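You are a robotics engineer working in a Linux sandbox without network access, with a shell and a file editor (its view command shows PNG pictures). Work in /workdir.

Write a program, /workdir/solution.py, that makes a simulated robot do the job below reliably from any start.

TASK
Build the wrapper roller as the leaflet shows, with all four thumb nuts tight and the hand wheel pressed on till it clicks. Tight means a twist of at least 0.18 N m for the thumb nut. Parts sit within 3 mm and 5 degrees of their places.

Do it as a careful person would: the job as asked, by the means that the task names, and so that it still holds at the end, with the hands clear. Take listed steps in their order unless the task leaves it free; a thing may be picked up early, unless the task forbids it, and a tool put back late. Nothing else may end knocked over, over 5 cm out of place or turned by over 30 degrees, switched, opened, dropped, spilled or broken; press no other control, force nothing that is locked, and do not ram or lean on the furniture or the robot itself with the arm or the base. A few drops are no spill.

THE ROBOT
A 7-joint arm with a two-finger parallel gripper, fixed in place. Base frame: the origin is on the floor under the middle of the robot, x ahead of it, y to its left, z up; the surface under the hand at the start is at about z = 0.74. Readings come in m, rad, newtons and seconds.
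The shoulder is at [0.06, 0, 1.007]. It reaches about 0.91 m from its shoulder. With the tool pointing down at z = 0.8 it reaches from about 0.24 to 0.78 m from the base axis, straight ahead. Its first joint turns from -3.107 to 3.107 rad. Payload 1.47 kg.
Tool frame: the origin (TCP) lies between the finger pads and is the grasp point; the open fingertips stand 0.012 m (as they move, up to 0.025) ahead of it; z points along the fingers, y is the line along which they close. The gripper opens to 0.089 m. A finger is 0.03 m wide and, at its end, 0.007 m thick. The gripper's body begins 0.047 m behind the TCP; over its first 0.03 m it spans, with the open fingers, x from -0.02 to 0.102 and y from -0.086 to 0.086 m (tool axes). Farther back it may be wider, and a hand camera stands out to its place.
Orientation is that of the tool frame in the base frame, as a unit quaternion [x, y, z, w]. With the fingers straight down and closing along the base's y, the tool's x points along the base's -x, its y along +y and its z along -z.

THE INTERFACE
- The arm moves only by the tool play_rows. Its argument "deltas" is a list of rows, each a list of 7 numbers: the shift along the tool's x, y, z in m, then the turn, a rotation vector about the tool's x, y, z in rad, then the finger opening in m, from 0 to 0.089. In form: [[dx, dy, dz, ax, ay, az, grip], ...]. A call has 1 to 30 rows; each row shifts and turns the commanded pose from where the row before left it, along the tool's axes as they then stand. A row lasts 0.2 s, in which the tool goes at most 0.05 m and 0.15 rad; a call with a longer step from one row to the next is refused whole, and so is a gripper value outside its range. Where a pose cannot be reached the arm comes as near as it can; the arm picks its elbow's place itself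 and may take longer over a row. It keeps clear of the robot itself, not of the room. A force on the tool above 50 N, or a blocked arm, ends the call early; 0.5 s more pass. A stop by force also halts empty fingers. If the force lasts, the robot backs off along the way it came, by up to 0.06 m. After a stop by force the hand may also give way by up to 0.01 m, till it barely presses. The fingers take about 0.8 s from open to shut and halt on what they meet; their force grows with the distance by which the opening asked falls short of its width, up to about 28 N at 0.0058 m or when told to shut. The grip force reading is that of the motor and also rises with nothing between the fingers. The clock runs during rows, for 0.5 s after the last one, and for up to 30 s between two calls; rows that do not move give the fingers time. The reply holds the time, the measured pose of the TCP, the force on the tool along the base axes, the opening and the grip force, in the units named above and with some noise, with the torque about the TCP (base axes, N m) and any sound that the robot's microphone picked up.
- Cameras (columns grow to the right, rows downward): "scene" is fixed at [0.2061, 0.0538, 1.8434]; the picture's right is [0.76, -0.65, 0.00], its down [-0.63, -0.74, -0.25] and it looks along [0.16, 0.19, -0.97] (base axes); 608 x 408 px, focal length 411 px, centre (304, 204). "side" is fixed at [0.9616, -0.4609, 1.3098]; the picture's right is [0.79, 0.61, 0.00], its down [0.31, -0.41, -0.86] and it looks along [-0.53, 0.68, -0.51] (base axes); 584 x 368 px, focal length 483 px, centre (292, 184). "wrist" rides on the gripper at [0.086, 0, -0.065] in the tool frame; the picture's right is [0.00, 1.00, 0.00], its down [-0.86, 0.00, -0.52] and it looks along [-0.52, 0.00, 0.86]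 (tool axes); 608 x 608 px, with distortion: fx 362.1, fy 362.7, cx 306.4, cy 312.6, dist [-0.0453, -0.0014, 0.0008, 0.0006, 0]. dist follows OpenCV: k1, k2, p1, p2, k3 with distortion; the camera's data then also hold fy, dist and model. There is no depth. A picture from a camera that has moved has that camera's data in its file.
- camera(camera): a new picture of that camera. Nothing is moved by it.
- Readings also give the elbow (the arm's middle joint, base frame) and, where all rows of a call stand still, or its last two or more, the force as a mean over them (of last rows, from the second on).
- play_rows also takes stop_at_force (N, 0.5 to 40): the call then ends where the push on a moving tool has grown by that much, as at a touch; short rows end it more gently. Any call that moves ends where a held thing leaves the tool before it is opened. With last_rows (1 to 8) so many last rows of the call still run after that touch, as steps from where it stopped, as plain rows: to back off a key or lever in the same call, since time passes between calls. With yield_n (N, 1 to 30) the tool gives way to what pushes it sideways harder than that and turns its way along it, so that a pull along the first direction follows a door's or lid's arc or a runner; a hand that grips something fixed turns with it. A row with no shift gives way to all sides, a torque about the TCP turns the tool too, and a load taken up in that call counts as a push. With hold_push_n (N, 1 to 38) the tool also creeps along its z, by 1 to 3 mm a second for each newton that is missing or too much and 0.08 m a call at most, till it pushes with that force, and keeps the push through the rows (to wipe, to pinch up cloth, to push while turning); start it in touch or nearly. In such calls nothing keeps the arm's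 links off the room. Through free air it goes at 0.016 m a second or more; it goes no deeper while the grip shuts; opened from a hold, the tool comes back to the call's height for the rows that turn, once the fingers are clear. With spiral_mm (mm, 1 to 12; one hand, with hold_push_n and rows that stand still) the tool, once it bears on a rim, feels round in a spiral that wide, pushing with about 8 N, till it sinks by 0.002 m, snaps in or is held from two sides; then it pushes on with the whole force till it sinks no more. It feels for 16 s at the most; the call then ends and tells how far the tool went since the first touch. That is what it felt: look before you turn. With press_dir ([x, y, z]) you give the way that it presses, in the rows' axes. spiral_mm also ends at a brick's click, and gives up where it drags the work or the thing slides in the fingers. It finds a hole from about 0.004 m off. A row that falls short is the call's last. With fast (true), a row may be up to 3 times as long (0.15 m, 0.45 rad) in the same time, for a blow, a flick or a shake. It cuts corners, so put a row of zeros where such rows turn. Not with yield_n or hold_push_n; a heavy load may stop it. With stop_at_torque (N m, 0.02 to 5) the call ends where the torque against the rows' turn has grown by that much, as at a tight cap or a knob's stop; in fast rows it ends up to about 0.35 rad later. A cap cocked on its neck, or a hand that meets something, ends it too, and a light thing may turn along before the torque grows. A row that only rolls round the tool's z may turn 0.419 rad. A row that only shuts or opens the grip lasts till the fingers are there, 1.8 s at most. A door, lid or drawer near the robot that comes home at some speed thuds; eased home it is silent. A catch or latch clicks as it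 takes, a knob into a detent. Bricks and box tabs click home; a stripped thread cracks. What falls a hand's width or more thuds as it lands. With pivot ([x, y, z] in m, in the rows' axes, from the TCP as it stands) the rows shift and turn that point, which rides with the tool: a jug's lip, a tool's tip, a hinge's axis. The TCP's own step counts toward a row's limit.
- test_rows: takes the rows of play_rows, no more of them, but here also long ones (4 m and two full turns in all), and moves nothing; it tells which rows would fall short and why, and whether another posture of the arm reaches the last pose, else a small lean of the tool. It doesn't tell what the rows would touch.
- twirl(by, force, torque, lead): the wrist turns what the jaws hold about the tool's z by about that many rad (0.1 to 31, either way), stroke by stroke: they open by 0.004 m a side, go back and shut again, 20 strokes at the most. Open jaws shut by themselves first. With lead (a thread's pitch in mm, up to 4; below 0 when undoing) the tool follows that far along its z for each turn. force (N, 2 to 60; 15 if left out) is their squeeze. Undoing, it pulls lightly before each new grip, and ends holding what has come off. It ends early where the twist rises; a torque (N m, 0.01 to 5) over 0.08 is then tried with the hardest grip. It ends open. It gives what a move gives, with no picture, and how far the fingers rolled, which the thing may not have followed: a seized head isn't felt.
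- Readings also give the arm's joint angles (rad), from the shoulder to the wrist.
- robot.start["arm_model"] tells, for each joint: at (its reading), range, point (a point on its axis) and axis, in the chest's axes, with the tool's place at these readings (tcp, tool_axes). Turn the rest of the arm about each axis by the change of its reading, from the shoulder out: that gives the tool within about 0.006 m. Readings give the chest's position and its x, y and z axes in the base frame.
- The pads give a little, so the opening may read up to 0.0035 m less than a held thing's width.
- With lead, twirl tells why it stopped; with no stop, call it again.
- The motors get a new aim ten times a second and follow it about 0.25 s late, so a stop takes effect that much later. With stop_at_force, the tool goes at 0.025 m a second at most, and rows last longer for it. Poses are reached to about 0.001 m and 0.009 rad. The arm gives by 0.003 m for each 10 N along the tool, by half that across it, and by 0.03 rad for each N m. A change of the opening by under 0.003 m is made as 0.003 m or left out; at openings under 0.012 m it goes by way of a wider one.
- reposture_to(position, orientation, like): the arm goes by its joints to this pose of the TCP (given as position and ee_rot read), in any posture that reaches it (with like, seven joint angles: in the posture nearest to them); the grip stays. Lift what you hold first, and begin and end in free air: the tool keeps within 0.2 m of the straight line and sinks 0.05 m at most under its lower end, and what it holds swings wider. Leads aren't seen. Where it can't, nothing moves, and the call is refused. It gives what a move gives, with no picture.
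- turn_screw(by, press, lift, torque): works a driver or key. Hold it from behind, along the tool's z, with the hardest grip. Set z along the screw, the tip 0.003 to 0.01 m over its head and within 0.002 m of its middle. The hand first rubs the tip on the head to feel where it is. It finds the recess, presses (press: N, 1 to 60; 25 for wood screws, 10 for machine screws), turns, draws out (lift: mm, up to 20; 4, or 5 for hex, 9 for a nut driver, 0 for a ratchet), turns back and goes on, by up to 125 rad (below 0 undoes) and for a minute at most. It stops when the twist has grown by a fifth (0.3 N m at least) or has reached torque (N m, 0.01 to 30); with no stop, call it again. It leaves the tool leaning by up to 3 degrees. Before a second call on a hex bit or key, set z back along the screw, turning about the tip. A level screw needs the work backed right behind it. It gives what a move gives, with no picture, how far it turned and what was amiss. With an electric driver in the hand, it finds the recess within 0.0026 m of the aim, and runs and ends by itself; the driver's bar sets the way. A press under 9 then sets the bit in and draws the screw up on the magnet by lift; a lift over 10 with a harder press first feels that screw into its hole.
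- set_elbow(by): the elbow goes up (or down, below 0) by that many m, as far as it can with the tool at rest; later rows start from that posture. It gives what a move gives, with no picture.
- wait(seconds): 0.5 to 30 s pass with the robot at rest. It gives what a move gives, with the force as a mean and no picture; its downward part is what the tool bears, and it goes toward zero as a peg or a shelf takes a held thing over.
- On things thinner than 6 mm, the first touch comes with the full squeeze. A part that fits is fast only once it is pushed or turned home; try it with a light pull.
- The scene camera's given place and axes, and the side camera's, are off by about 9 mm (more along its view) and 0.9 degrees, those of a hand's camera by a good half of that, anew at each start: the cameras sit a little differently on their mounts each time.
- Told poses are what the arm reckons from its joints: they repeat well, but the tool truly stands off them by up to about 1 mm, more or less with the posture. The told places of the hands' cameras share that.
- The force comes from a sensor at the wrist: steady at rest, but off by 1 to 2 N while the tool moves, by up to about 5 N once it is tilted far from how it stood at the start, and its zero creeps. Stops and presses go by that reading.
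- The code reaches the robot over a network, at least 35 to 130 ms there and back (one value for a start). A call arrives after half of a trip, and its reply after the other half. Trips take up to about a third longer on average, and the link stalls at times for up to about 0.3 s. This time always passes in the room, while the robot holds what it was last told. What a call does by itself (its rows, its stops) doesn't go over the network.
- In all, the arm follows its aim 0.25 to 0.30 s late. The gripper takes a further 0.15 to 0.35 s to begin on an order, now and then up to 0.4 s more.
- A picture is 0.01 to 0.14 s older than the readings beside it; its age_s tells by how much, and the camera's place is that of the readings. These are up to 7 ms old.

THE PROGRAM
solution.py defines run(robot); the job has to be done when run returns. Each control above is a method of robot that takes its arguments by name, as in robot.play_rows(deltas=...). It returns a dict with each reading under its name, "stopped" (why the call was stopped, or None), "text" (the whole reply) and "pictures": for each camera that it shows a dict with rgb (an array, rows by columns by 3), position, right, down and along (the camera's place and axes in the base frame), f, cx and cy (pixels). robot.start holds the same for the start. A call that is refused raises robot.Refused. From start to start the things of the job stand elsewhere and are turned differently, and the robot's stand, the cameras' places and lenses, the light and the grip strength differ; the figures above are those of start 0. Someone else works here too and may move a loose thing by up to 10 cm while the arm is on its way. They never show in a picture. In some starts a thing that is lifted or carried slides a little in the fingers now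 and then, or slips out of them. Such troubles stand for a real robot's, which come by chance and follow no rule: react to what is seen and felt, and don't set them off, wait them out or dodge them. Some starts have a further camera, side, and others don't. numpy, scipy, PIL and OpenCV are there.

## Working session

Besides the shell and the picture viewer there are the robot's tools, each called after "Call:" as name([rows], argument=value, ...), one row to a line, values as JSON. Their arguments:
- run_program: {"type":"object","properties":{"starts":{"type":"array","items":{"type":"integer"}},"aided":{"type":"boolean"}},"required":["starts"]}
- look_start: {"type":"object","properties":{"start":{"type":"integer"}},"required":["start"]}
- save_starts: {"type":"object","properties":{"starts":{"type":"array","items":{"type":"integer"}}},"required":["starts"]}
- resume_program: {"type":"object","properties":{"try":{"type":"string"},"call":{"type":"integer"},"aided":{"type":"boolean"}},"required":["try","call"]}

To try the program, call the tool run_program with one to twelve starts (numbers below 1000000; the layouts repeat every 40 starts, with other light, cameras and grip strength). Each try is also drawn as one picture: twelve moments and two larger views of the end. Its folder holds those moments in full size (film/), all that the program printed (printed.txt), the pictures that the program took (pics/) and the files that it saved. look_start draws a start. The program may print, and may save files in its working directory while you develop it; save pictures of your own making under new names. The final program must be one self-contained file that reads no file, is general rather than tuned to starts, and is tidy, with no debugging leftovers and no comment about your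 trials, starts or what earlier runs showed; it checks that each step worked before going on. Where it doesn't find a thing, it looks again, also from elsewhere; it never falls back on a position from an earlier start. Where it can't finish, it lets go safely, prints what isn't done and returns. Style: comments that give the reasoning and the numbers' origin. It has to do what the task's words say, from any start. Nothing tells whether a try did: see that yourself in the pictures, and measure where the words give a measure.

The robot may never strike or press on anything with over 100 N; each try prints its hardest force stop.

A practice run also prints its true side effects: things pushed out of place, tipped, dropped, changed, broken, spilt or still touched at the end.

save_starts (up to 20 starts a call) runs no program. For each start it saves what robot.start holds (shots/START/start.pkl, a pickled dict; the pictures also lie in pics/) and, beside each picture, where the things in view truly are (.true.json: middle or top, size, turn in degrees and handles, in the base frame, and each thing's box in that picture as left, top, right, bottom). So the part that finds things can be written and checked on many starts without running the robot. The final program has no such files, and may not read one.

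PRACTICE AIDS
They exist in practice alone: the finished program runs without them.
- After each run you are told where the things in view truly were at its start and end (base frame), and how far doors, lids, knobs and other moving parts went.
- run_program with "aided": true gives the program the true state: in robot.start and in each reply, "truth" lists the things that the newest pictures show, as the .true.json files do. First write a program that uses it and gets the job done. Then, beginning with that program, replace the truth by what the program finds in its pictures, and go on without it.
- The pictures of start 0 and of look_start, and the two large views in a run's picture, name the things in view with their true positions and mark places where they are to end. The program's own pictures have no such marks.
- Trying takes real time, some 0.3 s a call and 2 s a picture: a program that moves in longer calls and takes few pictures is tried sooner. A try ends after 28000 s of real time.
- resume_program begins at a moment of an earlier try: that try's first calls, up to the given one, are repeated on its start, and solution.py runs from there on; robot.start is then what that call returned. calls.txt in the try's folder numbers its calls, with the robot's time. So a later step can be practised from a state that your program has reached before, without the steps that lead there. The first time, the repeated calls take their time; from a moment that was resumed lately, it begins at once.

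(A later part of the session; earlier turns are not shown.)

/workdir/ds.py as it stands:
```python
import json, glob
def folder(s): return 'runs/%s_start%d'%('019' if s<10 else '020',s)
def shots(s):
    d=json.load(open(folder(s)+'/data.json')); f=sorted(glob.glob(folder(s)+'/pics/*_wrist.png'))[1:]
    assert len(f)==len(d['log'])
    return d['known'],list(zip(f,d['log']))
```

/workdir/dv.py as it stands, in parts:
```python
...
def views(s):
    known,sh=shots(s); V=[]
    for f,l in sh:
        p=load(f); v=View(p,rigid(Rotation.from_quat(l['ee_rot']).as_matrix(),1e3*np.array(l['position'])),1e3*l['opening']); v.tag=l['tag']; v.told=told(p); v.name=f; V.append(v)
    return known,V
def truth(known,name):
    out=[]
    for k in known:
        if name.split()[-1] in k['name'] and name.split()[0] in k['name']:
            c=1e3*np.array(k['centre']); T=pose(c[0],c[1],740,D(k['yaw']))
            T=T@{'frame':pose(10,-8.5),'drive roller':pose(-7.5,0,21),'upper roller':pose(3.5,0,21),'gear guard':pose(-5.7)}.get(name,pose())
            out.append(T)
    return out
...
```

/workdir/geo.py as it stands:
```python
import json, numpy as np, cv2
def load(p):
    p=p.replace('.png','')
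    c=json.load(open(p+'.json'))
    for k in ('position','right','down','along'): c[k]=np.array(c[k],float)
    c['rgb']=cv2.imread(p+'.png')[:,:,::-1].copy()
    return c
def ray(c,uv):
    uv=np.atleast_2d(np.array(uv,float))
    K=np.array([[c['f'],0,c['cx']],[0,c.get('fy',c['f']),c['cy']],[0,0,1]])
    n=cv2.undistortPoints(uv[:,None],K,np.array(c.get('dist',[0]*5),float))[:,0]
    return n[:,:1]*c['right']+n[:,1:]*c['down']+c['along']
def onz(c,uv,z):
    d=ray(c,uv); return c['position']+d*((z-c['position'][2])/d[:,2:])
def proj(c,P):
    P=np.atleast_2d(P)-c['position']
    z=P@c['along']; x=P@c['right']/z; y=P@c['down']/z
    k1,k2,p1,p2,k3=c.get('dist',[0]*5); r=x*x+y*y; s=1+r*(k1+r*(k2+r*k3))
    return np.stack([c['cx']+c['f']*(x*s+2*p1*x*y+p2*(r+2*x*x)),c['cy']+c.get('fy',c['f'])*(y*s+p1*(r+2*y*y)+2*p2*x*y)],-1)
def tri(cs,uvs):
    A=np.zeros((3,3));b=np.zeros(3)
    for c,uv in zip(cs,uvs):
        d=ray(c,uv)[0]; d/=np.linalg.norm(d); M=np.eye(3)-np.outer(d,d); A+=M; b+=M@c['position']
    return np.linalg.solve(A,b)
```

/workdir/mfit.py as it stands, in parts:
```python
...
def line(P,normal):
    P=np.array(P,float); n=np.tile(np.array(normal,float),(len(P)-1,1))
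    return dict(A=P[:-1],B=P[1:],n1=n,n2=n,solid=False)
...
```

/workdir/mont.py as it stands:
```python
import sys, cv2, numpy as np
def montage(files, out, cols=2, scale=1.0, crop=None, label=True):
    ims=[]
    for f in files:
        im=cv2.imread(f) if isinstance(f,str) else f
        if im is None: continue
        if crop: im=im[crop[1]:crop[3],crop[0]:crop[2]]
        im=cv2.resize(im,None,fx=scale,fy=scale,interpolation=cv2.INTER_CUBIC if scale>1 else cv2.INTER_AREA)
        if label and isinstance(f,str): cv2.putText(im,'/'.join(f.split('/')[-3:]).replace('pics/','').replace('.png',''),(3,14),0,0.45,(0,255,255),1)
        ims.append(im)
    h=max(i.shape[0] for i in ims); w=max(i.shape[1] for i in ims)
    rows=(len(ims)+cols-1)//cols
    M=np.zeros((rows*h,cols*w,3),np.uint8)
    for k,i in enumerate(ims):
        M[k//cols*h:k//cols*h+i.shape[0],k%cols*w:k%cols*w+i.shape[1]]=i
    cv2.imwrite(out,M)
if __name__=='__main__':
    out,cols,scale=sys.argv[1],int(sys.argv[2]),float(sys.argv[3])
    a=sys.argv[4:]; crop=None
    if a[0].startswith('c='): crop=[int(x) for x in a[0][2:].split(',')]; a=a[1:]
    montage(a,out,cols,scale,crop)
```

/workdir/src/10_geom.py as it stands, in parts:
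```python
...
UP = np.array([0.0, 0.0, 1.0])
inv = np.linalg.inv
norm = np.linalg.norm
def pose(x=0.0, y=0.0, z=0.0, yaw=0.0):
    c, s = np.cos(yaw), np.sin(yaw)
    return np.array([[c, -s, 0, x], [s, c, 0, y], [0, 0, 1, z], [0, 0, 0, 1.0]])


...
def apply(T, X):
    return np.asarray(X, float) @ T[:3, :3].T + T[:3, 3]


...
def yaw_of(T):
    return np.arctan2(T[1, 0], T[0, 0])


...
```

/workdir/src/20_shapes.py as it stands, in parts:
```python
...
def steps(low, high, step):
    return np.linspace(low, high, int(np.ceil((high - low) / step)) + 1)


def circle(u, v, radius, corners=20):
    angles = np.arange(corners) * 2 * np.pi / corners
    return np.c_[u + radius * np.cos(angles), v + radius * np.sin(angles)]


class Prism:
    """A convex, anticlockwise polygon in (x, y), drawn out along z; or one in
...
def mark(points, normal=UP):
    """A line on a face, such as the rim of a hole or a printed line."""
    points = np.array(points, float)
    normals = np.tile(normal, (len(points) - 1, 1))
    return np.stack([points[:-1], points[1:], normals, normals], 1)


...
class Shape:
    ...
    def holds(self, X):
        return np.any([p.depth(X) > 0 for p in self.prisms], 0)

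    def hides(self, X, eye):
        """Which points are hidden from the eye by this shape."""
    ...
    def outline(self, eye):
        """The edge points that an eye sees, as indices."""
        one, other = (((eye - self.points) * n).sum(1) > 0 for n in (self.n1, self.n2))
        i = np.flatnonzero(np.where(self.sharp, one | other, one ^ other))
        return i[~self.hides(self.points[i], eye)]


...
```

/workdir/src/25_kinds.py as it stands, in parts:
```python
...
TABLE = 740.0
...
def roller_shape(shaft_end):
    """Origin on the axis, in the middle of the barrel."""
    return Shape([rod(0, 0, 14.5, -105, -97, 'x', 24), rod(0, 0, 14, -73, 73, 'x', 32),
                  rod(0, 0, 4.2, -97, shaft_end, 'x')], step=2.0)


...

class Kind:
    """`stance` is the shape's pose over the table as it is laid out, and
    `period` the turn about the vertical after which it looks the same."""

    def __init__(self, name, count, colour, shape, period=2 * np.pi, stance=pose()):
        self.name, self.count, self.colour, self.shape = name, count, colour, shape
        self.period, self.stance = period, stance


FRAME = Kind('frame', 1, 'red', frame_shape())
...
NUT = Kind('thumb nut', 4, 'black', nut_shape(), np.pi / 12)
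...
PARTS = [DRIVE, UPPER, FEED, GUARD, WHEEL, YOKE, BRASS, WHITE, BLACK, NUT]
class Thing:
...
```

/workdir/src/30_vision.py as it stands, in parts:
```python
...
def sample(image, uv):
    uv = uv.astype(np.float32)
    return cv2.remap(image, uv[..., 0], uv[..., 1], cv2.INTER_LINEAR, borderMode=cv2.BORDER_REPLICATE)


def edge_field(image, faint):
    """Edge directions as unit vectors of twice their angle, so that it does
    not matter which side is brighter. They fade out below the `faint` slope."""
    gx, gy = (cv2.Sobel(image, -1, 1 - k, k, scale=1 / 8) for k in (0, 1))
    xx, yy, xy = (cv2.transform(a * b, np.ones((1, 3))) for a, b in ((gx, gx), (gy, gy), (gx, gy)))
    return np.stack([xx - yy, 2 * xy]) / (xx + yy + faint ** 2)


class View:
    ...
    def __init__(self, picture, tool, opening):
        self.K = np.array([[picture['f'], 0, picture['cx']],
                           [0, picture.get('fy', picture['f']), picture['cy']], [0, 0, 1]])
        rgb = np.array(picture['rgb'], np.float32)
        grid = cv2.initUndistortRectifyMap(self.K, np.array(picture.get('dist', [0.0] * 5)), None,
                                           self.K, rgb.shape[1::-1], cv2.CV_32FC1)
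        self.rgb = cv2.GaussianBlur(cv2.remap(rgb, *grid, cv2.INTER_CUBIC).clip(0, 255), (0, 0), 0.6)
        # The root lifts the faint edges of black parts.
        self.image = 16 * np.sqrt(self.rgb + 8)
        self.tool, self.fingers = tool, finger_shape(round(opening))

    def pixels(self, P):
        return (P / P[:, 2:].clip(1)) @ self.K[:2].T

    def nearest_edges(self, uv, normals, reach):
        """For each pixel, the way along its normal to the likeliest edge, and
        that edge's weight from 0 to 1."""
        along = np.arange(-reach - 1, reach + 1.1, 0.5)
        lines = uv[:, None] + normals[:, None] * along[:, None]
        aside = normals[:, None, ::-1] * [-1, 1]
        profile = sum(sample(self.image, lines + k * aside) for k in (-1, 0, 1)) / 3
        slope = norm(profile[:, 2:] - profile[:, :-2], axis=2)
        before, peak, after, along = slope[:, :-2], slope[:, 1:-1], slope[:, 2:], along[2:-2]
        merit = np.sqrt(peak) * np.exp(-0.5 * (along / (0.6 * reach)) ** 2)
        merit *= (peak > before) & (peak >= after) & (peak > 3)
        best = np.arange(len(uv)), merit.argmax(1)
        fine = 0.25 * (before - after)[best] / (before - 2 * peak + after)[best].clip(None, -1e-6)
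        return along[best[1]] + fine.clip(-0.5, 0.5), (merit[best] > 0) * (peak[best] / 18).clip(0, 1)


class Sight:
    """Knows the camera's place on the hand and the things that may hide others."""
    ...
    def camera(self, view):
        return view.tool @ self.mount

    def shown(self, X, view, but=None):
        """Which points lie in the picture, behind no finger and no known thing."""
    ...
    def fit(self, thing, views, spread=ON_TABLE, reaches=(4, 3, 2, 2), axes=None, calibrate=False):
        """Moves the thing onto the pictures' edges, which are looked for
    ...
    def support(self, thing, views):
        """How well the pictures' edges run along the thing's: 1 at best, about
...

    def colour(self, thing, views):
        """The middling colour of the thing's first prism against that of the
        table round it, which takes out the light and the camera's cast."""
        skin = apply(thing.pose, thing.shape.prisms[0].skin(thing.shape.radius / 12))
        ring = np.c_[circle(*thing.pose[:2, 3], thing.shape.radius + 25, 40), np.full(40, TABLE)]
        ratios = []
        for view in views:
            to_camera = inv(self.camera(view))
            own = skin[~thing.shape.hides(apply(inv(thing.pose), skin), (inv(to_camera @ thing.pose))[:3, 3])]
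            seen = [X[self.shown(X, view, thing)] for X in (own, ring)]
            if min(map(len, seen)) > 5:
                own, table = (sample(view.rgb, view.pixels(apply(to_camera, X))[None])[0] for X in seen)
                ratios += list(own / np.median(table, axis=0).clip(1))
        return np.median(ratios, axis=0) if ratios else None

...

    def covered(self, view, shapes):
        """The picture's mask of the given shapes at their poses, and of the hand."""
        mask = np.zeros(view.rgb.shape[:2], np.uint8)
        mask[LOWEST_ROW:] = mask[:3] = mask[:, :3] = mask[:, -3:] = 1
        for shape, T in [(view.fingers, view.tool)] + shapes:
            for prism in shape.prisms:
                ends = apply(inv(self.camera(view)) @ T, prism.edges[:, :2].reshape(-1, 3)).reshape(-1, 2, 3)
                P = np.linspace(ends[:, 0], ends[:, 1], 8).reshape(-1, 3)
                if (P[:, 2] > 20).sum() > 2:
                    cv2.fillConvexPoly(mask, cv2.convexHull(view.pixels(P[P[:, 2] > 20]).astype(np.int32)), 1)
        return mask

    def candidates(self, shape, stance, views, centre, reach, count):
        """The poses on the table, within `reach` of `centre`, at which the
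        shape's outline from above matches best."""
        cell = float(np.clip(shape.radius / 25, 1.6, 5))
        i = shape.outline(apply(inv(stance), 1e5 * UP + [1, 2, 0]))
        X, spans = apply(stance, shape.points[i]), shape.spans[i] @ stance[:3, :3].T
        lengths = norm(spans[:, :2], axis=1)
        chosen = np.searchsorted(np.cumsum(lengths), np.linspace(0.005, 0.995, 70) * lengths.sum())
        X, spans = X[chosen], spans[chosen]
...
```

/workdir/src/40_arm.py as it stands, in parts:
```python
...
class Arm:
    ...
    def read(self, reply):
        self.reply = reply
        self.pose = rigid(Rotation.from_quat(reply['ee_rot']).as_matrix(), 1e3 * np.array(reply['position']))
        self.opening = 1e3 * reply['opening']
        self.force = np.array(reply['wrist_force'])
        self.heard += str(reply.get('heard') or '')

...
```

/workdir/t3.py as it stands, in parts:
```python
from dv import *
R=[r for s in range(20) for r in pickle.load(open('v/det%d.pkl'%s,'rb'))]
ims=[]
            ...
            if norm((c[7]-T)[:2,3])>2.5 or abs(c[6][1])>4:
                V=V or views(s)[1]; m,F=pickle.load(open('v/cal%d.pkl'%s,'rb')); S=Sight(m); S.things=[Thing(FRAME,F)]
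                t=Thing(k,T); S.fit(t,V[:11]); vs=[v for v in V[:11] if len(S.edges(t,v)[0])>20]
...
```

View /workdir/v/a.png

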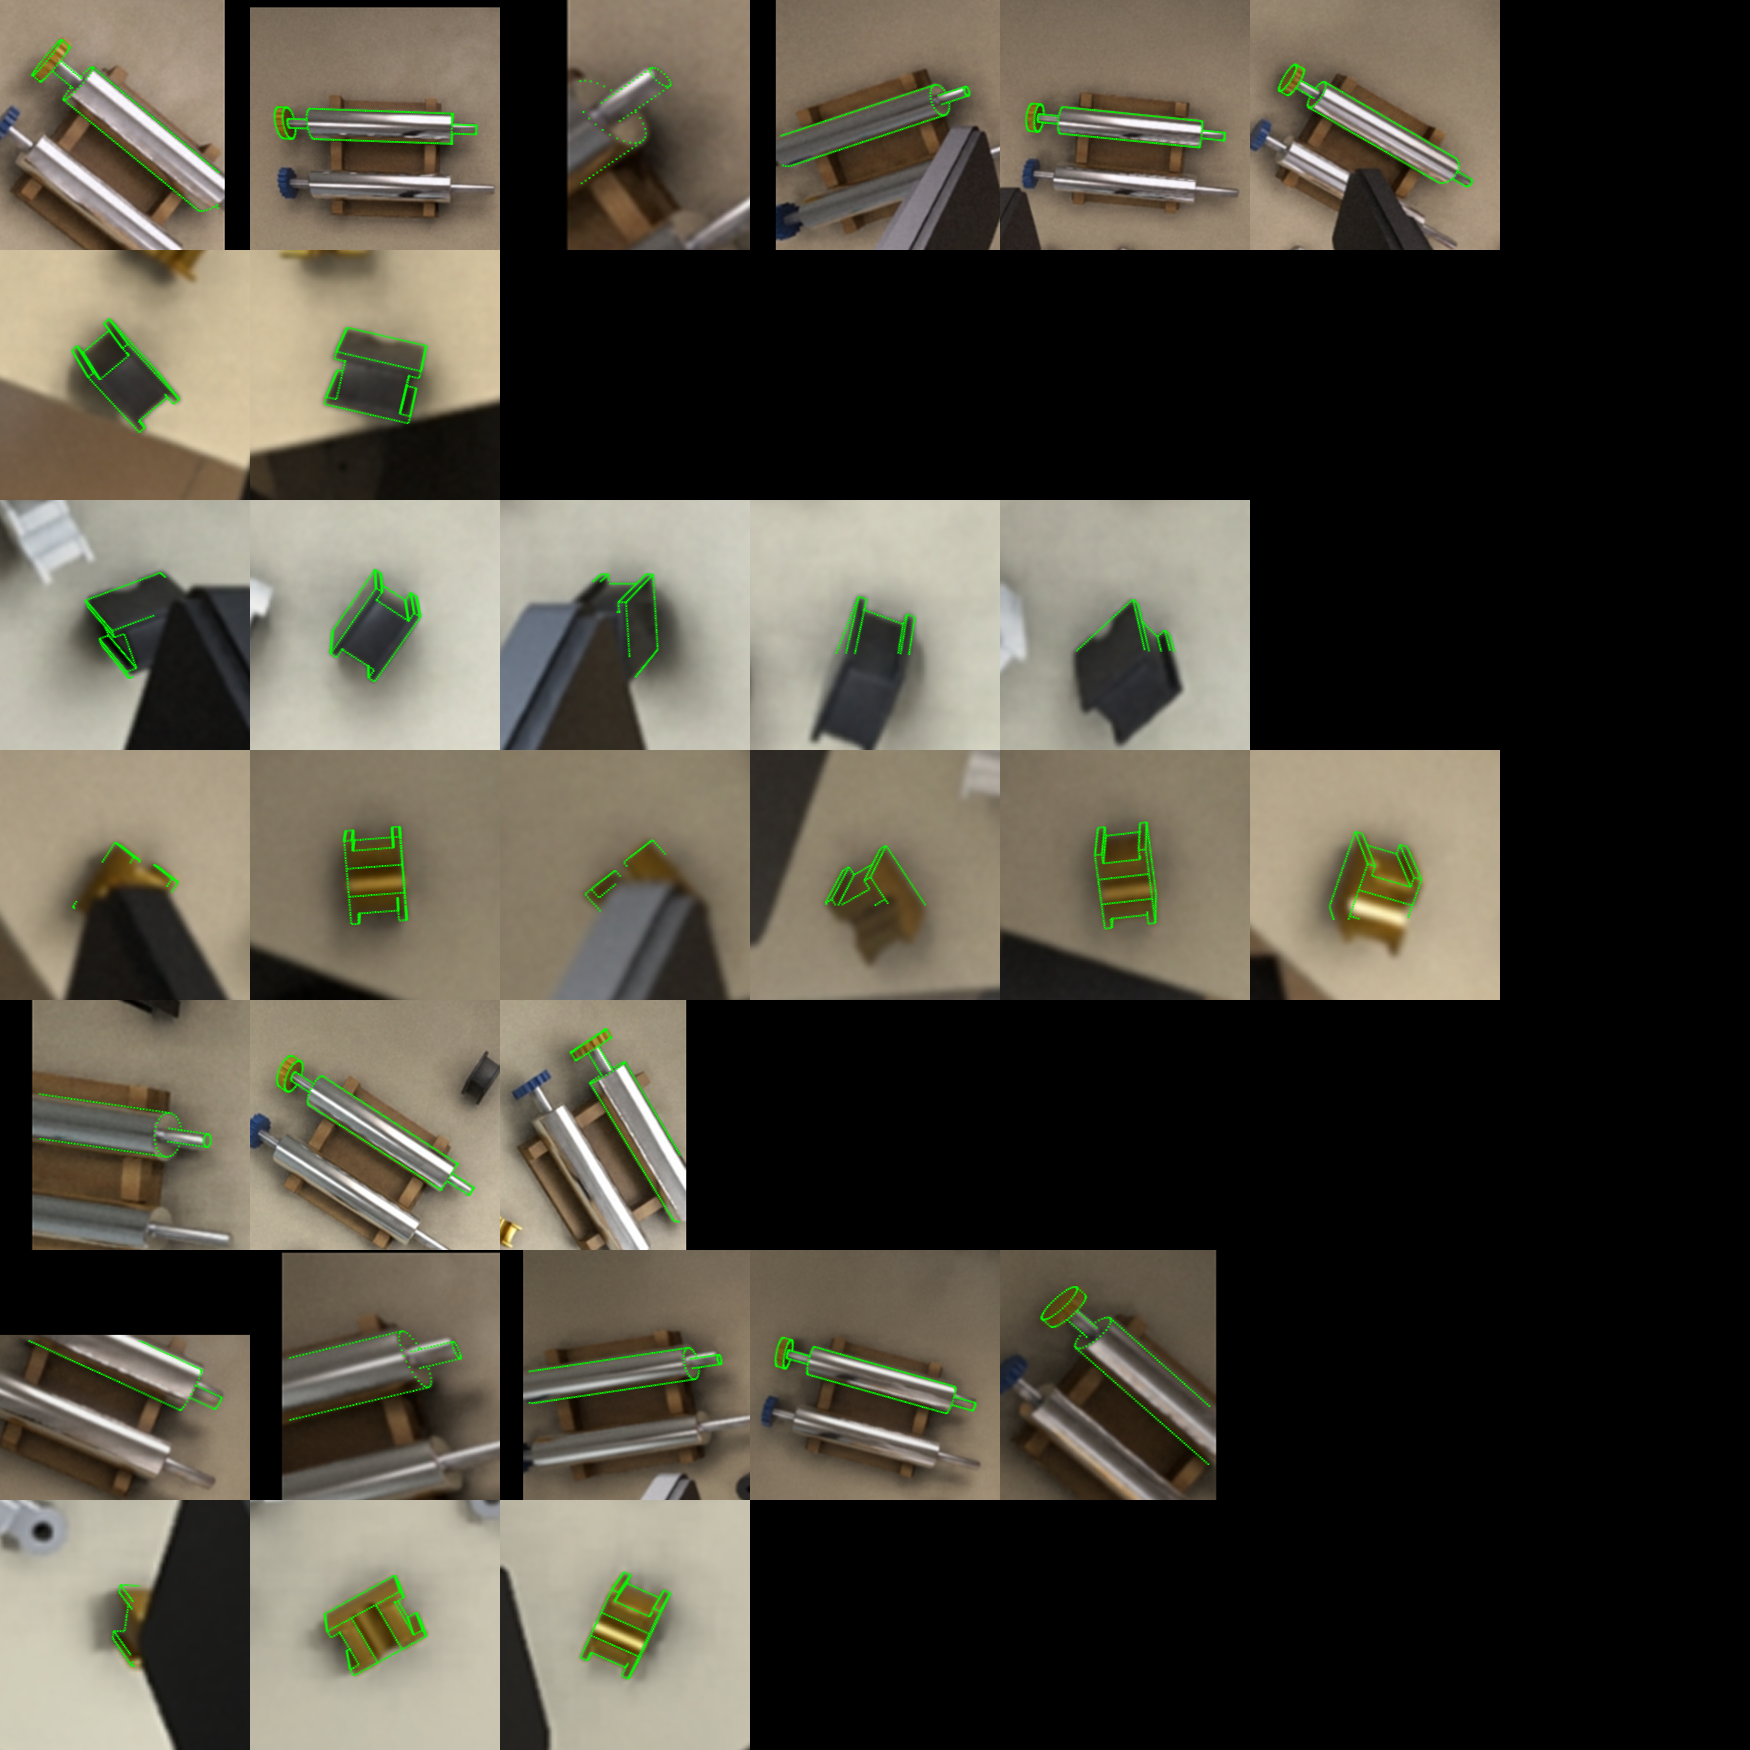

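```bash
cd /workdir && grep -h -i -B8 -A6 "heard" runs/01[2-5]_start0/printed.txt | head -50; grep -h -i "stopped\|rolled\|strokes" runs/0{08,09,10,11}_start0/printed.txt | cut -c1-260 | sort | uniq -c | sort -rn | head -14
python3 - <<'EOF'
import re
s=open('src/30_vision.py').read()
s=s.replace("""        self.tool, self.fingers""","""        # Colours count against the table's round about, which takes out light and cast.
        table = cv2.medianBlur(cv2.resize(self.rgb, None, fx=1 / 8, fy=1 / 8).astype(np.uint8), 25)
        ratio = np.log((self.rgb + 2) / (cv2.resize(table, rgb.shape[1::-1]) + np.float32(2)))
        self.tint = cv2.transform(ratio, np.array([[1 / 3, 1 / 3, 1 / 3], [1, 0, -1], [-0.5, 1, -0.5]]))
        self.tool, self.fingers""")
s=s.replace("""    def nearest_edges(""","""    def of_colour(self, name):
        return cv2.inRange(self.tint, *np.array(COLOURS[name], float).T) / np.float32(255)

    def nearest_edges(""")
s=s.replace("""picture

""","""picture
# Ranges of log brightness, red over blue and green over both, against the table.
COLOURS = {'red': [(-3, 1), (0.25, 3), (-3, -0.12)], 'yellow': [(-2, 1), (0.3, 3), (0.04, 1)],
           'blue': [(-2, 0), (-3, -0.27), (-1, 0.1)], 'teal': [(-2, 1), (-3, -0.25), (0.1, 1)],
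           'black': [(-4, -0.5), (-0.45, 0.45), (-0.2, 0.2)], 'white': [(-0.3, 1), (-0.4, -0.03), (-0.12, 0.12)],
           'grey': [(-0.8, 0.7), (-0.45, -0.02), (-0.15, 0.1)]}

""",1)
a=s.index("    def colour(self"); b=s.index("    def covered(")
s=s[:a]+'''    def colour_share(self, thing, views):
        """How much of the thing's first prism shows in its kind's colour."""
        skin, hits = thing.shape.prisms[0].skin(thing.shape.radius / 12), [0]
        for view in views:
            M = inv(self.camera(view)) @ thing.pose
            X = skin[self.shown(apply(thing.pose, skin), view, thing) & ~thing.shape.hides(skin, inv(M)[:3, 3])]
            if len(X):
                hits += list(sample(view.of_colour(thing.kind.colour), view.pixels(apply(M, X))[None])[0])
        return np.mean(hits)

    def plan_field(self, layers, corner, cells, cell, height):
        """The edges and the colour of all views, laid onto a level plane. What
        truly lies at its height falls into one place; all else thins out."""
        grid = np.array([[cell, 0, corner[0]], [0, cell, corner[1]], [0, 0, height], [0, 0, 1]])
        field, count = np.zeros((3, cells, cells), np.float32), np.full((cells, cells), 0.3, np.float32)
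        for view, layer, free in layers:
            H = view.K @ inv(self.camera(view))[:3] @ grid
            flags = cv2.INTER_LINEAR | cv2.WARP_INVERSE_MAP
            seen = cv2.warpPerspective(free, H, (cells, cells), flags=flags)
            x, y, w, h = cv2.boundingRect(seen)
            if min(w, h) > 3:
                plan = cv2.warpPerspective(layer, H @ [[1, 0, x], [0, 1, y], [0, 0, 1]], (w, h), flags=flags)
                part = np.s_[..., y:y + h, x:x + w]
                field[part] += np.array([*edge_field(plan[..., :3], 3.0), plan[..., 3]]) * seen[part]
                count[part] += seen[part]
        return field / count

'''+s[b:]
a=s.index("    def candidates(")
s=s[:a]+'''    def candidates(self, kind, stance, views, centre, reach, count):
        """The poses on the table, within `reach` of `centre`, at which the
        outline and colour of a kind, as seen from above, match best."""
        shape, zenith = kind.shape, apply(inv(stance), 1e5 * UP + [1, 2, 0])
        cell = float(np.clip(shape.radius / 25, 1.6, 5))
        i = shape.outline(zenith)
        spans = shape.spans[i] @ stance[:3, :3].T
        lengths = norm(spans[:, :2], axis=1)
        chosen = np.searchsorted(np.cumsum(lengths), np.linspace(0.005, 0.995, 70) * lengths.sum())
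        angles = np.arctan2(spans[chosen, 1], spans[chosen, 0])
        top = shape.prisms[0].skin(shape.radius / 12)
        top = top[~shape.hides(top, zenith) & shape.holds(top - zenith / norm(zenith))]
        X = apply(stance, np.vstack([shape.points[i[chosen]], top[np.linspace(0, len(top) - 1, 23).astype(int)]]))
        levels = np.round(X[:, 2] / (2 * cell))
        radius = norm(X[:, :2], axis=1).max()
        inner, rim = int(2 * reach / cell), int(radius / cell) + 2
        corner = np.array(centre[:2]) - reach - rim * cell
        layers = []
        for view in views:
            blur = 0.4 * cell * view.K[0, 0] / (self.camera(view)[2, 3] - TABLE)
            layer = cv2.GaussianBlur(np.dstack([view.image, view.of_colour(kind.colour)]), (0, 0), blur)
            layers.append((view, layer, 1 - cv2.dilate(self.covered(view, []), np.ones((7, 7)))))
        fields = {level: self.plan_field(layers, corner, inner + 2 * rim, cell, TABLE + X[levels == level, 2].mean())
                  for level in set(levels)}
        best, best_yaw = np.full((inner, inner), -1e3, np.float32), np.zeros((inner, inner), np.float32)
        for yaw in steps(0, kind.period if stance is kind.stance else 2 * np.pi, 1.5 * cell / radius)[:-1]:
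            places = np.round(apply(pose(yaw=yaw), X)[:, :2] / cell).astype(int) + rim
            shares = [(-np.cos(2 * a), -np.sin(2 * a), 0) for a in angles + yaw] + [(0, 0, 1)] * 23
            score = np.zeros_like(best)
            for (x, y), level, share in zip(places, levels, shares):
                for k in np.flatnonzero(share):
                    cv2.scaleAdd(fields[level][k, y:y + inner, x:x + inner], share[k], score, score)
            best_yaw[score > best] = yaw
            best = np.maximum(best, score)
        ys, xs = np.nonzero(best == cv2.dilate(best, np.ones((5, 5))))
        first = np.argsort(-best[ys, xs])[:count]
        return [pose(*(corner + (np.array([x, y]) + rim) * cell), TABLE, best_yaw[y, x]) @ stance
                for x, y in zip(xs[first], ys[first])]

    def find(self, kind, views, centre, reach, stances=None):
        """The things of a kind that the pictures show and that are not known
        yet, best first."""
        found = []
        for stance in stances or [kind.stance]:
            for T in self.candidates(kind, stance, views, centre, reach, 5 + 3 * kind.count):
                thing = Thing(kind, T)
                self.fit(thing, views, reaches=(5, 3, 2))
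                thing.support = self.support(thing, views)
                if thing.support > 0.4 and self.colour_share(thing, views) > 0.35:
                    found.append(thing)
        apart = []
        for thing in sorted(found, key=lambda t: -t.support):
            if not any(thing.overlaps(other) for other in self.things + apart):
                apart.append(thing)
        return apart

    def strangers(self, views):
        """Points in things of unknown shape: places at which every view that
        can tell shows edges close by, on none of the known things."""
        spans = steps(-200, 1000, 10), steps(-800, 900, 10), steps(TABLE + 10, TABLE + 190, 15)
        X = np.stack(np.meshgrid(*spans), -1).reshape(-1, 3)
        busy, plain = np.zeros(len(X)), np.zeros(len(X))
        for view in views:
            known = cv2.dilate(self.covered(view, [(t.shape, t.pose) for t in self.things]), np.ones((13, 13)))
            edges = (norm(edge_field(cv2.GaussianBlur(view.image, (0, 0), 1), 3.0), axis=0) > 0.5) & (known == 0)
            near = cv2.dilate(edges.astype(np.uint8), np.ones((13, 13)))
            P = apply(inv(self.camera(view)), X)
            u, v = view.pixels(P).astype(int).T.clip(0, np.array(known.shape)[::-1, None] - 1)
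            telling = (known[v, u] == 0) & (P[:, 2] > 30)
            busy += telling & (near[v, u] > 0)
            plain += telling & (near[v, u] == 0)
        return X[(busy >= 3) & (plain == 0)]
'''
open('src/30_vision.py','w').write(s)
s=open('src/25_kinds.py').read()
s=s.replace("rod(0, 0, 14, -73","rod(0, 0, 14.7, -73")
s=s.replace('''class Kind:''','''def leaflet_shape():
    """An easel, 420 x 320 mm, that leans back by 30 degrees; its panels' grid shows it."""
    slope, facing = np.array([0, 0.5, 0.866]), np.array([0, -0.866, 0.5])
    lines = [[(-201, v), (201, v)] for v in (14, 101, 188)] + [[(u, 101), (u, 220)] for u in (-40, 121)]
    lines += [[(u, 14), (u, 220)] for u in (-201, -120, 41, 201)] + [[(47, 18), (47, 83), (174, 83), (174, 18)]]
    marks = [mark([v * slope + [u, 0, 0] for u, v in line], facing) for line in lines]
    return Shape([Prism([(2, 3.5), (5, 2), (165, 279), (160, 277)], -210, 210, 'x')], marks, 5.0)


class Kind:''')
s=s.replace("PARTS =","LEAFLET = Kind('leaflet', 1, 'white', leaflet_shape())\nPARTS =")
s+='''
    def middle(self):
        return apply(self.pose, self.shape.middle)

    def skin(self):
        return apply(self.pose, self.shape.skin)

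    def overlaps(self, other):
        if norm(self.middle() - other.middle()) > self.shape.radius + other.shape.radius:
            return False
        return np.mean(other.shape.holds(apply(inv(other.pose), self.skin()))) > 0.05
'''
open('src/25_kinds.py','w').write(s)
EOF
cat > t2.py <<'EOF'
from dv import *
cv2.setNumThreads(1)
for s in map(int,sys.argv[1:]):
    known,V=views(s); m,F=pickle.load(open('v/cal%d.pkl'%s,'rb')); S=Sight(m); S.things=[Thing(FRAME,F)]; sv=V[:11]; t0=time.time(); line=[]
    C=S.candidates(LEAFLET,LEAFLET.stance,sv,F[:2,3]*1.15,350,3); L=[]
    for T in C: t=Thing(LEAFLET,T); S.fit(t,sv,reaches=(6,4,3)); L.append((S.support(t,sv),t))
    line.append('leaflet '+' '.join('%.2f'%x[0] for x in L)); S.things.append(max(L,key=lambda x:x[0])[1])
    for k in PARTS:
        f=S.find(k,sv,F[:2,3]*.9,560); tr=truth(known,k.name); S.things+=f[:k.count]
        miss=[x for x in tr if not any(norm((t.pose-x)[:2,3])<2.5 and (k is NUT or abs((yaw_of(t.pose)-yaw_of(x)+k.period/2)%k.period-k.period/2)<.06) for t in f[:k.count])]
        line.append(k.name[:5]+' '+','.join('%.2f/%.1f'%(t.support,S.colour_share(t,sv)) for t in f[max(0,k.count-1):k.count+1])+(' MISS' if miss or len(f)<k.count else ''))
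    X=S.strangers(sv); pickle.dump(([(t.kind.name,t.pose) for t in S.things],X),open('v/det%d.pkl'%s,'wb'))
    print(s,'%.0fs'%(time.time()-t0),' | '.join(line),flush=True)
EOF
export OMP_NUM_THREADS=1 OPENBLAS_NUM_THREADS=1; (python3 t2.py 3 5 7 1 0 2 4 6 8 9 > v/o1.txt 2>&1 & python3 t2.py 16 12 15 18 10 11 13 14 17 19 > v/o2.txt 2>&1; wait); cat v/o1.txt v/o2.txt
```

```text
down         t552 [286.8, -100.3, 46.4] F [-0.1, -0.0, -0.1] T [0.01, -0.02, -0.01] o72.0 g0 
shut         t554 [286.8, -100.3, 46.8] F [0.1, -0.2, 0.0] T [0.04, -0.01, -0.02] o55.6 g28 
lifted       t555 [286.8, -100.1, 86.5] F [-0.2, -0.1, -0.8] T [0.02, -0.05, -0.02] o55.6 g28 
hover        t559 [154.4, 0.3, 71.4] F [-0.2, 0.2, -0.7] T [-0.03, -0.04, -0.02] o55.3 g26 
near         t561 [141.4, 0.2, 70.6] F [-0.2, 0.1, -0.6] T [0.01, -0.05, -0.01] o55.3 g27 
touch        t564 [121.8, -0.3, 71.4] F [0.8, -0.2, -0.3] T [0.01, -0.04, -0.05] o55.3 g27 heard: snap | stopped in row 8: TOUCH
push 10      t565 [121.8, -0.2, 71.4] F [7.8, 1.1, -0.6] T [-0.05, 0.08, 0.11] o55.3 g27 
push 14      t566 [121.8, -0.2, 71.4] F [7.9, 1.0, -0.6] T [-0.06, 0.11, 0.14] o55.3 g27 
push 18      t567 [121.8, -0.4, 71.4] F [8.4, 1.9, -1.0] T [-0.16, 0.09, 0.08] o55.3 g27 
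      1 twirl        t511 [85.5, -28.5, 165.1] F [-0.2, -0.1, -0.3] T [0.01, -0.03, -0.02] o39.3 g0 fingers rolled: 13.648 | strokes: 7 | stopped: the twist at the wrist rose to the torque asked for
      1 twirl        t442 [85.3, -28.9, 165.8] F [0.2, -0.1, 0.0] T [0.01, 0.04, -0.02] o39.3 g0 fingers rolled: 18.85 | strokes: 7
      1 twirl        t371 [85.3, -28.3, 170.8] F [0.1, -0.2, -0.1] T [0.02, 0.01, -0.01] o39.3 g0 fingers rolled: 6.283 | strokes: 3
      1 strokes: 7
      1 stopped: the twist at the wrist rose to the torque asked for
      1 fingers rolled: 13.648
      1 down         t345 [85.4, -27.6, 169.4] F [0.1, -0.3, -0.1] T [0.02, 0.02, -0.01] o26.0 g28 stopped in row 5: TOUCH
      1 down         t345 [85.2, -27.4, 161.9] F [0.1, -0.1, 0.5] T [0.05, 0.01, -0.01] o0.0 g21 stopped in row 6: TOUCH
      1 down         t325 [85.1, 0.9, 152.4] F [0.1, -0.2, 0.5] T [-0.0, -0.01, -0.01] o22.0 g28 stopped in row 7: TOUCH
      1 down         t302 [-84.3, 0.6, 153.8] F [0.3, 1.0, 0.6] T [0.02, -0.01, 0.01] o22.0 g28 stopped in row 7: TOUCH
      1 down         t278 [-111.3, 0.9, 114.8] F [0.5, -0.2, 1.1] T [-0.06, 0.0, -0.01] o46.0 g27 stopped in row 7: TOUCH
Still running in the background as job /tmp/bash_jobs.1000/d6e4904296fd (pid 3395).
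```

```bash
cd /workdir && while pgrep -f "t2.py" >/dev/null; do sleep 5; done; cat v/o1.txt v/o2.txt; cat > t3.py <<'EOF'
from dv import *
K={k.name:k for k in PARTS+[FRAME,LEAFLET]}; ims=[]
for s in range(20):
    th,X=pickle.load(open('v/det%d.pkl'%s,'rb')); im=np.full((360,360,3),255,np.uint8); px=lambda P:np.c_[180-P[:,1]*.2,300-P[:,0]*.28*.72].astype(int).clip(0,359)
    c=th[0][1][:2,3]*.9; px=lambda P:(np.c_[-(P[:,1]-c[1]),-(P[:,0]-c[0])]*.28+180).astype(int).clip(0,359)
    for n,T in th: u=px(Thing(K[n],T).skin()); im[u[:,1],u[:,0]]=(150,150,150)
    for p,z in sorted(zip(map(tuple,px(X)),X[:,2]-740),key=lambda a:a[1]): cv2.circle(im,p,1,(0,200,0) if z<45 else (255,0,0) if z<100 else (0,0,255),-1)
    cv2.putText(im,str(s),(3,14),0,.5,(0,0,0)); ims.append(im)
montage(ims,'v/a.png',5)
EOF
python3 t3.py
```

```text
3 60s leaflet 0.18 0.77 0.06 | drive 0.40/0.7 MISS | upper 0.67/0.7 | feed  0.75/0.8 | gear  0.72/0.8 | hand  0.66/0.7 | yoke 0.64/0.8 | brass 0.48/1.0 | white 0.55/0.7 | black 0.53/1.0 | thumb 0.77/0.8
5 53s leaflet 0.18 0.15 0.19 | drive 0.65/0.8 | upper 0.43/0.6 MISS | feed  0.76/0.9 | gear  0.79/0.8 | hand  0.63/0.7 | yoke 0.60/0.9 | brass 0.53/0.9 | white 0.53/0.8 | black 0.59/0.9 | thumb  MISS
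7 52s leaflet 0.22 0.19 0.21 | drive 0.66/0.7 | upper 0.44/0.6 MISS | feed  0.77/0.8 | gear  0.72/0.9 | hand  0.66/0.6 | yoke 0.64/0.6 | brass 0.45/0.9 | white 0.48/0.9 | black 0.58/1.0 | thumb 0.68/0.8
1 58s leaflet 0.44 0.45 0.45 | drive 0.67/0.7 | upper 0.70/0.9 | feed  0.76/0.9 | gear  0.82/0.9 | hand  0.69/0.8 | yoke 0.56/0.9 | brass 0.50/0.9 | white 0.56/0.9 | black 0.63/1.0 | thumb 0.77/0.9
0 70s leaflet 0.26 0.28 0.27 | drive 0.70/0.7 | upper 0.70/0.8 | feed  0.69/0.8 | gear  0.79/0.9 | hand  0.72/0.5 | yoke 0.56/0.6 | brass 0.49/0.9 | white 0.49/0.7 | black 0.63/0.9 | thumb 0.79/0.6,0.51/0.4
2 57s leaflet 0.16 0.81 0.07 | drive 0.71/0.7 | upper 0.72/0.9 | feed  0.80/0.9 | gear  0.84/0.9 | hand  0.70/0.8 | yoke 0.63/0.9 | brass 0.54/1.0 | white 0.62/0.7 | black 0.63/1.0 | thumb 0.80/0.8
4 58s leaflet 0.21 0.29 0.24 | drive 0.69/0.7 | upper 0.67/0.8 | feed  0.70/0.8 | gear  0.75/0.9 | hand  0.68/0.8 | yoke 0.58/0.9 | brass 0.51/1.0 | white 0.55/0.9 | black 0.58/0.9 | thumb 0.82/0.8
6 64s leaflet 0.84 0.03 0.08 | drive 0.76/0.7 | upper 0.70/0.9 | feed  0.76/0.9 | gear  0.77/0.8 | hand  0.68/0.8 | yoke 0.58/0.9 | brass 0.55/1.0 | white 0.59/0.8 | black 0.64/1.0 | thumb 0.82/0.9
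8 58s leaflet 0.76 0.15 0.08 | drive 0.77/0.8 | upper 0.74/0.9 | feed  0.75/0.9 | gear  0.81/0.8 | hand  0.69/0.7 | yoke 0.63/0.9 | brass 0.59/1.0 | white 0.62/0.9 | black 0.65/1.0 | thumb 0.84/0.9
9 56s leaflet 0.25 0.40 0.12 | drive 0.61/0.6 | upper 0.71/0.8 | feed  0.81/0.8 | gear  0.77/0.9 | hand  0.67/0.7 | yoke 0.61/0.9 | brass 0.51/1.0 | white 0.56/0.8 | black 0.62/1.0 | thumb 0.74/0.8
16 63s leaflet 0.30 0.42 0.42 | drive 0.65/0.8 | upper 0.67/0.9 | feed  0.82/0.9 | gear  0.80/0.8 | hand  0.77/0.8 | yoke 0.58/1.0 | brass  MISS | white 0.59/0.9 | black 0.59/0.9 | thumb 0.81/0.8
12 52s leaflet 0.78 0.06 0.25 | drive 0.74/0.8 | upper 0.49/0.4 MISS | feed  0.72/0.8 | gear  0.76/0.7 | hand  0.70/0.7 | yoke 0.61/0.9 | brass 0.54/0.9 | white 0.57/0.8 | black 0.65/1.0 | thumb 0.83/0.8
15 48s leaflet 0.29 0.22 0.24 | drive 0.74/0.7 | upper 0.44/0.5 MISS | feed  0.70/0.9 | gear  0.75/0.9 | hand  0.60/0.8 | yoke 0.55/0.9 | brass 0.49/1.0 | white 0.51/0.8 | black 0.57/0.9 | thumb  MISS
18 53s leaflet 0.40 0.31 0.36 | drive 0.68/0.8 | upper 0.63/0.8 | feed  0.74/0.7 | gear  0.75/0.7 | hand  0.69/0.7 | yoke 0.62/0.9 | brass 0.52/0.9 | white 0.55/0.8 | black 0.59/0.9 | thumb 0.75/0.7
10 62s leaflet 0.48 0.26 0.34 | drive 0.71/0.7 | upper 0.71/0.9 | feed  0.71/0.8 | gear  0.80/0.7 | hand  0.69/0.7,0.51/0.4 | yoke 0.62/0.7 | brass 0.50/0.9 | white 0.55/0.6 | black 0.65/0.9 | thumb 0.70/0.6
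11 60s leaflet 0.80 0.19 0.21 | drive 0.73/0.7 | upper 0.69/0.8 | feed  0.77/0.9,0.42/0.4 | gear  0.78/0.8 | hand  0.70/0.6 | yoke 0.58/1.0 | brass 0.49/1.0 | white 0.52/0.9 | black 0.62/1.0 | thumb 0.72/0.8
13 61s leaflet 0.17 0.22 0.23 | drive 0.75/0.7 | upper 0.73/0.9 | feed  0.79/0.9 | gear  0.78/0.9 | hand  0.69/0.7 | yoke 0.63/0.9 | brass 0.52/0.9 | white 0.56/0.8 | black 0.68/1.0 | thumb 0.75/0.8
14 59s leaflet 0.74 0.26 0.11 | drive 0.46/0.5 MISS | upper 0.73/0.9 | feed  0.74/0.9 | gear  0.80/0.8 | hand  0.70/0.8 | yoke 0.63/0.9 | brass 0.52/0.9 | white 0.58/0.9 | black 0.67/0.9 | thumb 0.81/0.6
17 60s leaflet 0.29 0.30 0.29 | drive 0.49/0.5 MISS | upper 0.68/0.8 | feed  0.69/0.8 | gear  0.81/0.8 | hand  0.66/0.7 | yoke 0.60/0.8 | brass 0.55/0.9 | white 0.54/0.8 | black 0.56/1.0 | thumb 0.77/0.7
19 60s leaflet 0.36 0.28 0.25 | drive 0.70/0.6 | upper 0.70/0.8 | feed  0.75/0.8 | gear  0.80/0.7 | hand  0.72/0.7 | yoke 0.64/1.0 | brass 0.49/1.0 | white 0.58/0.7 | black 0.61/1.0 | thumb 0.75/0.8
```

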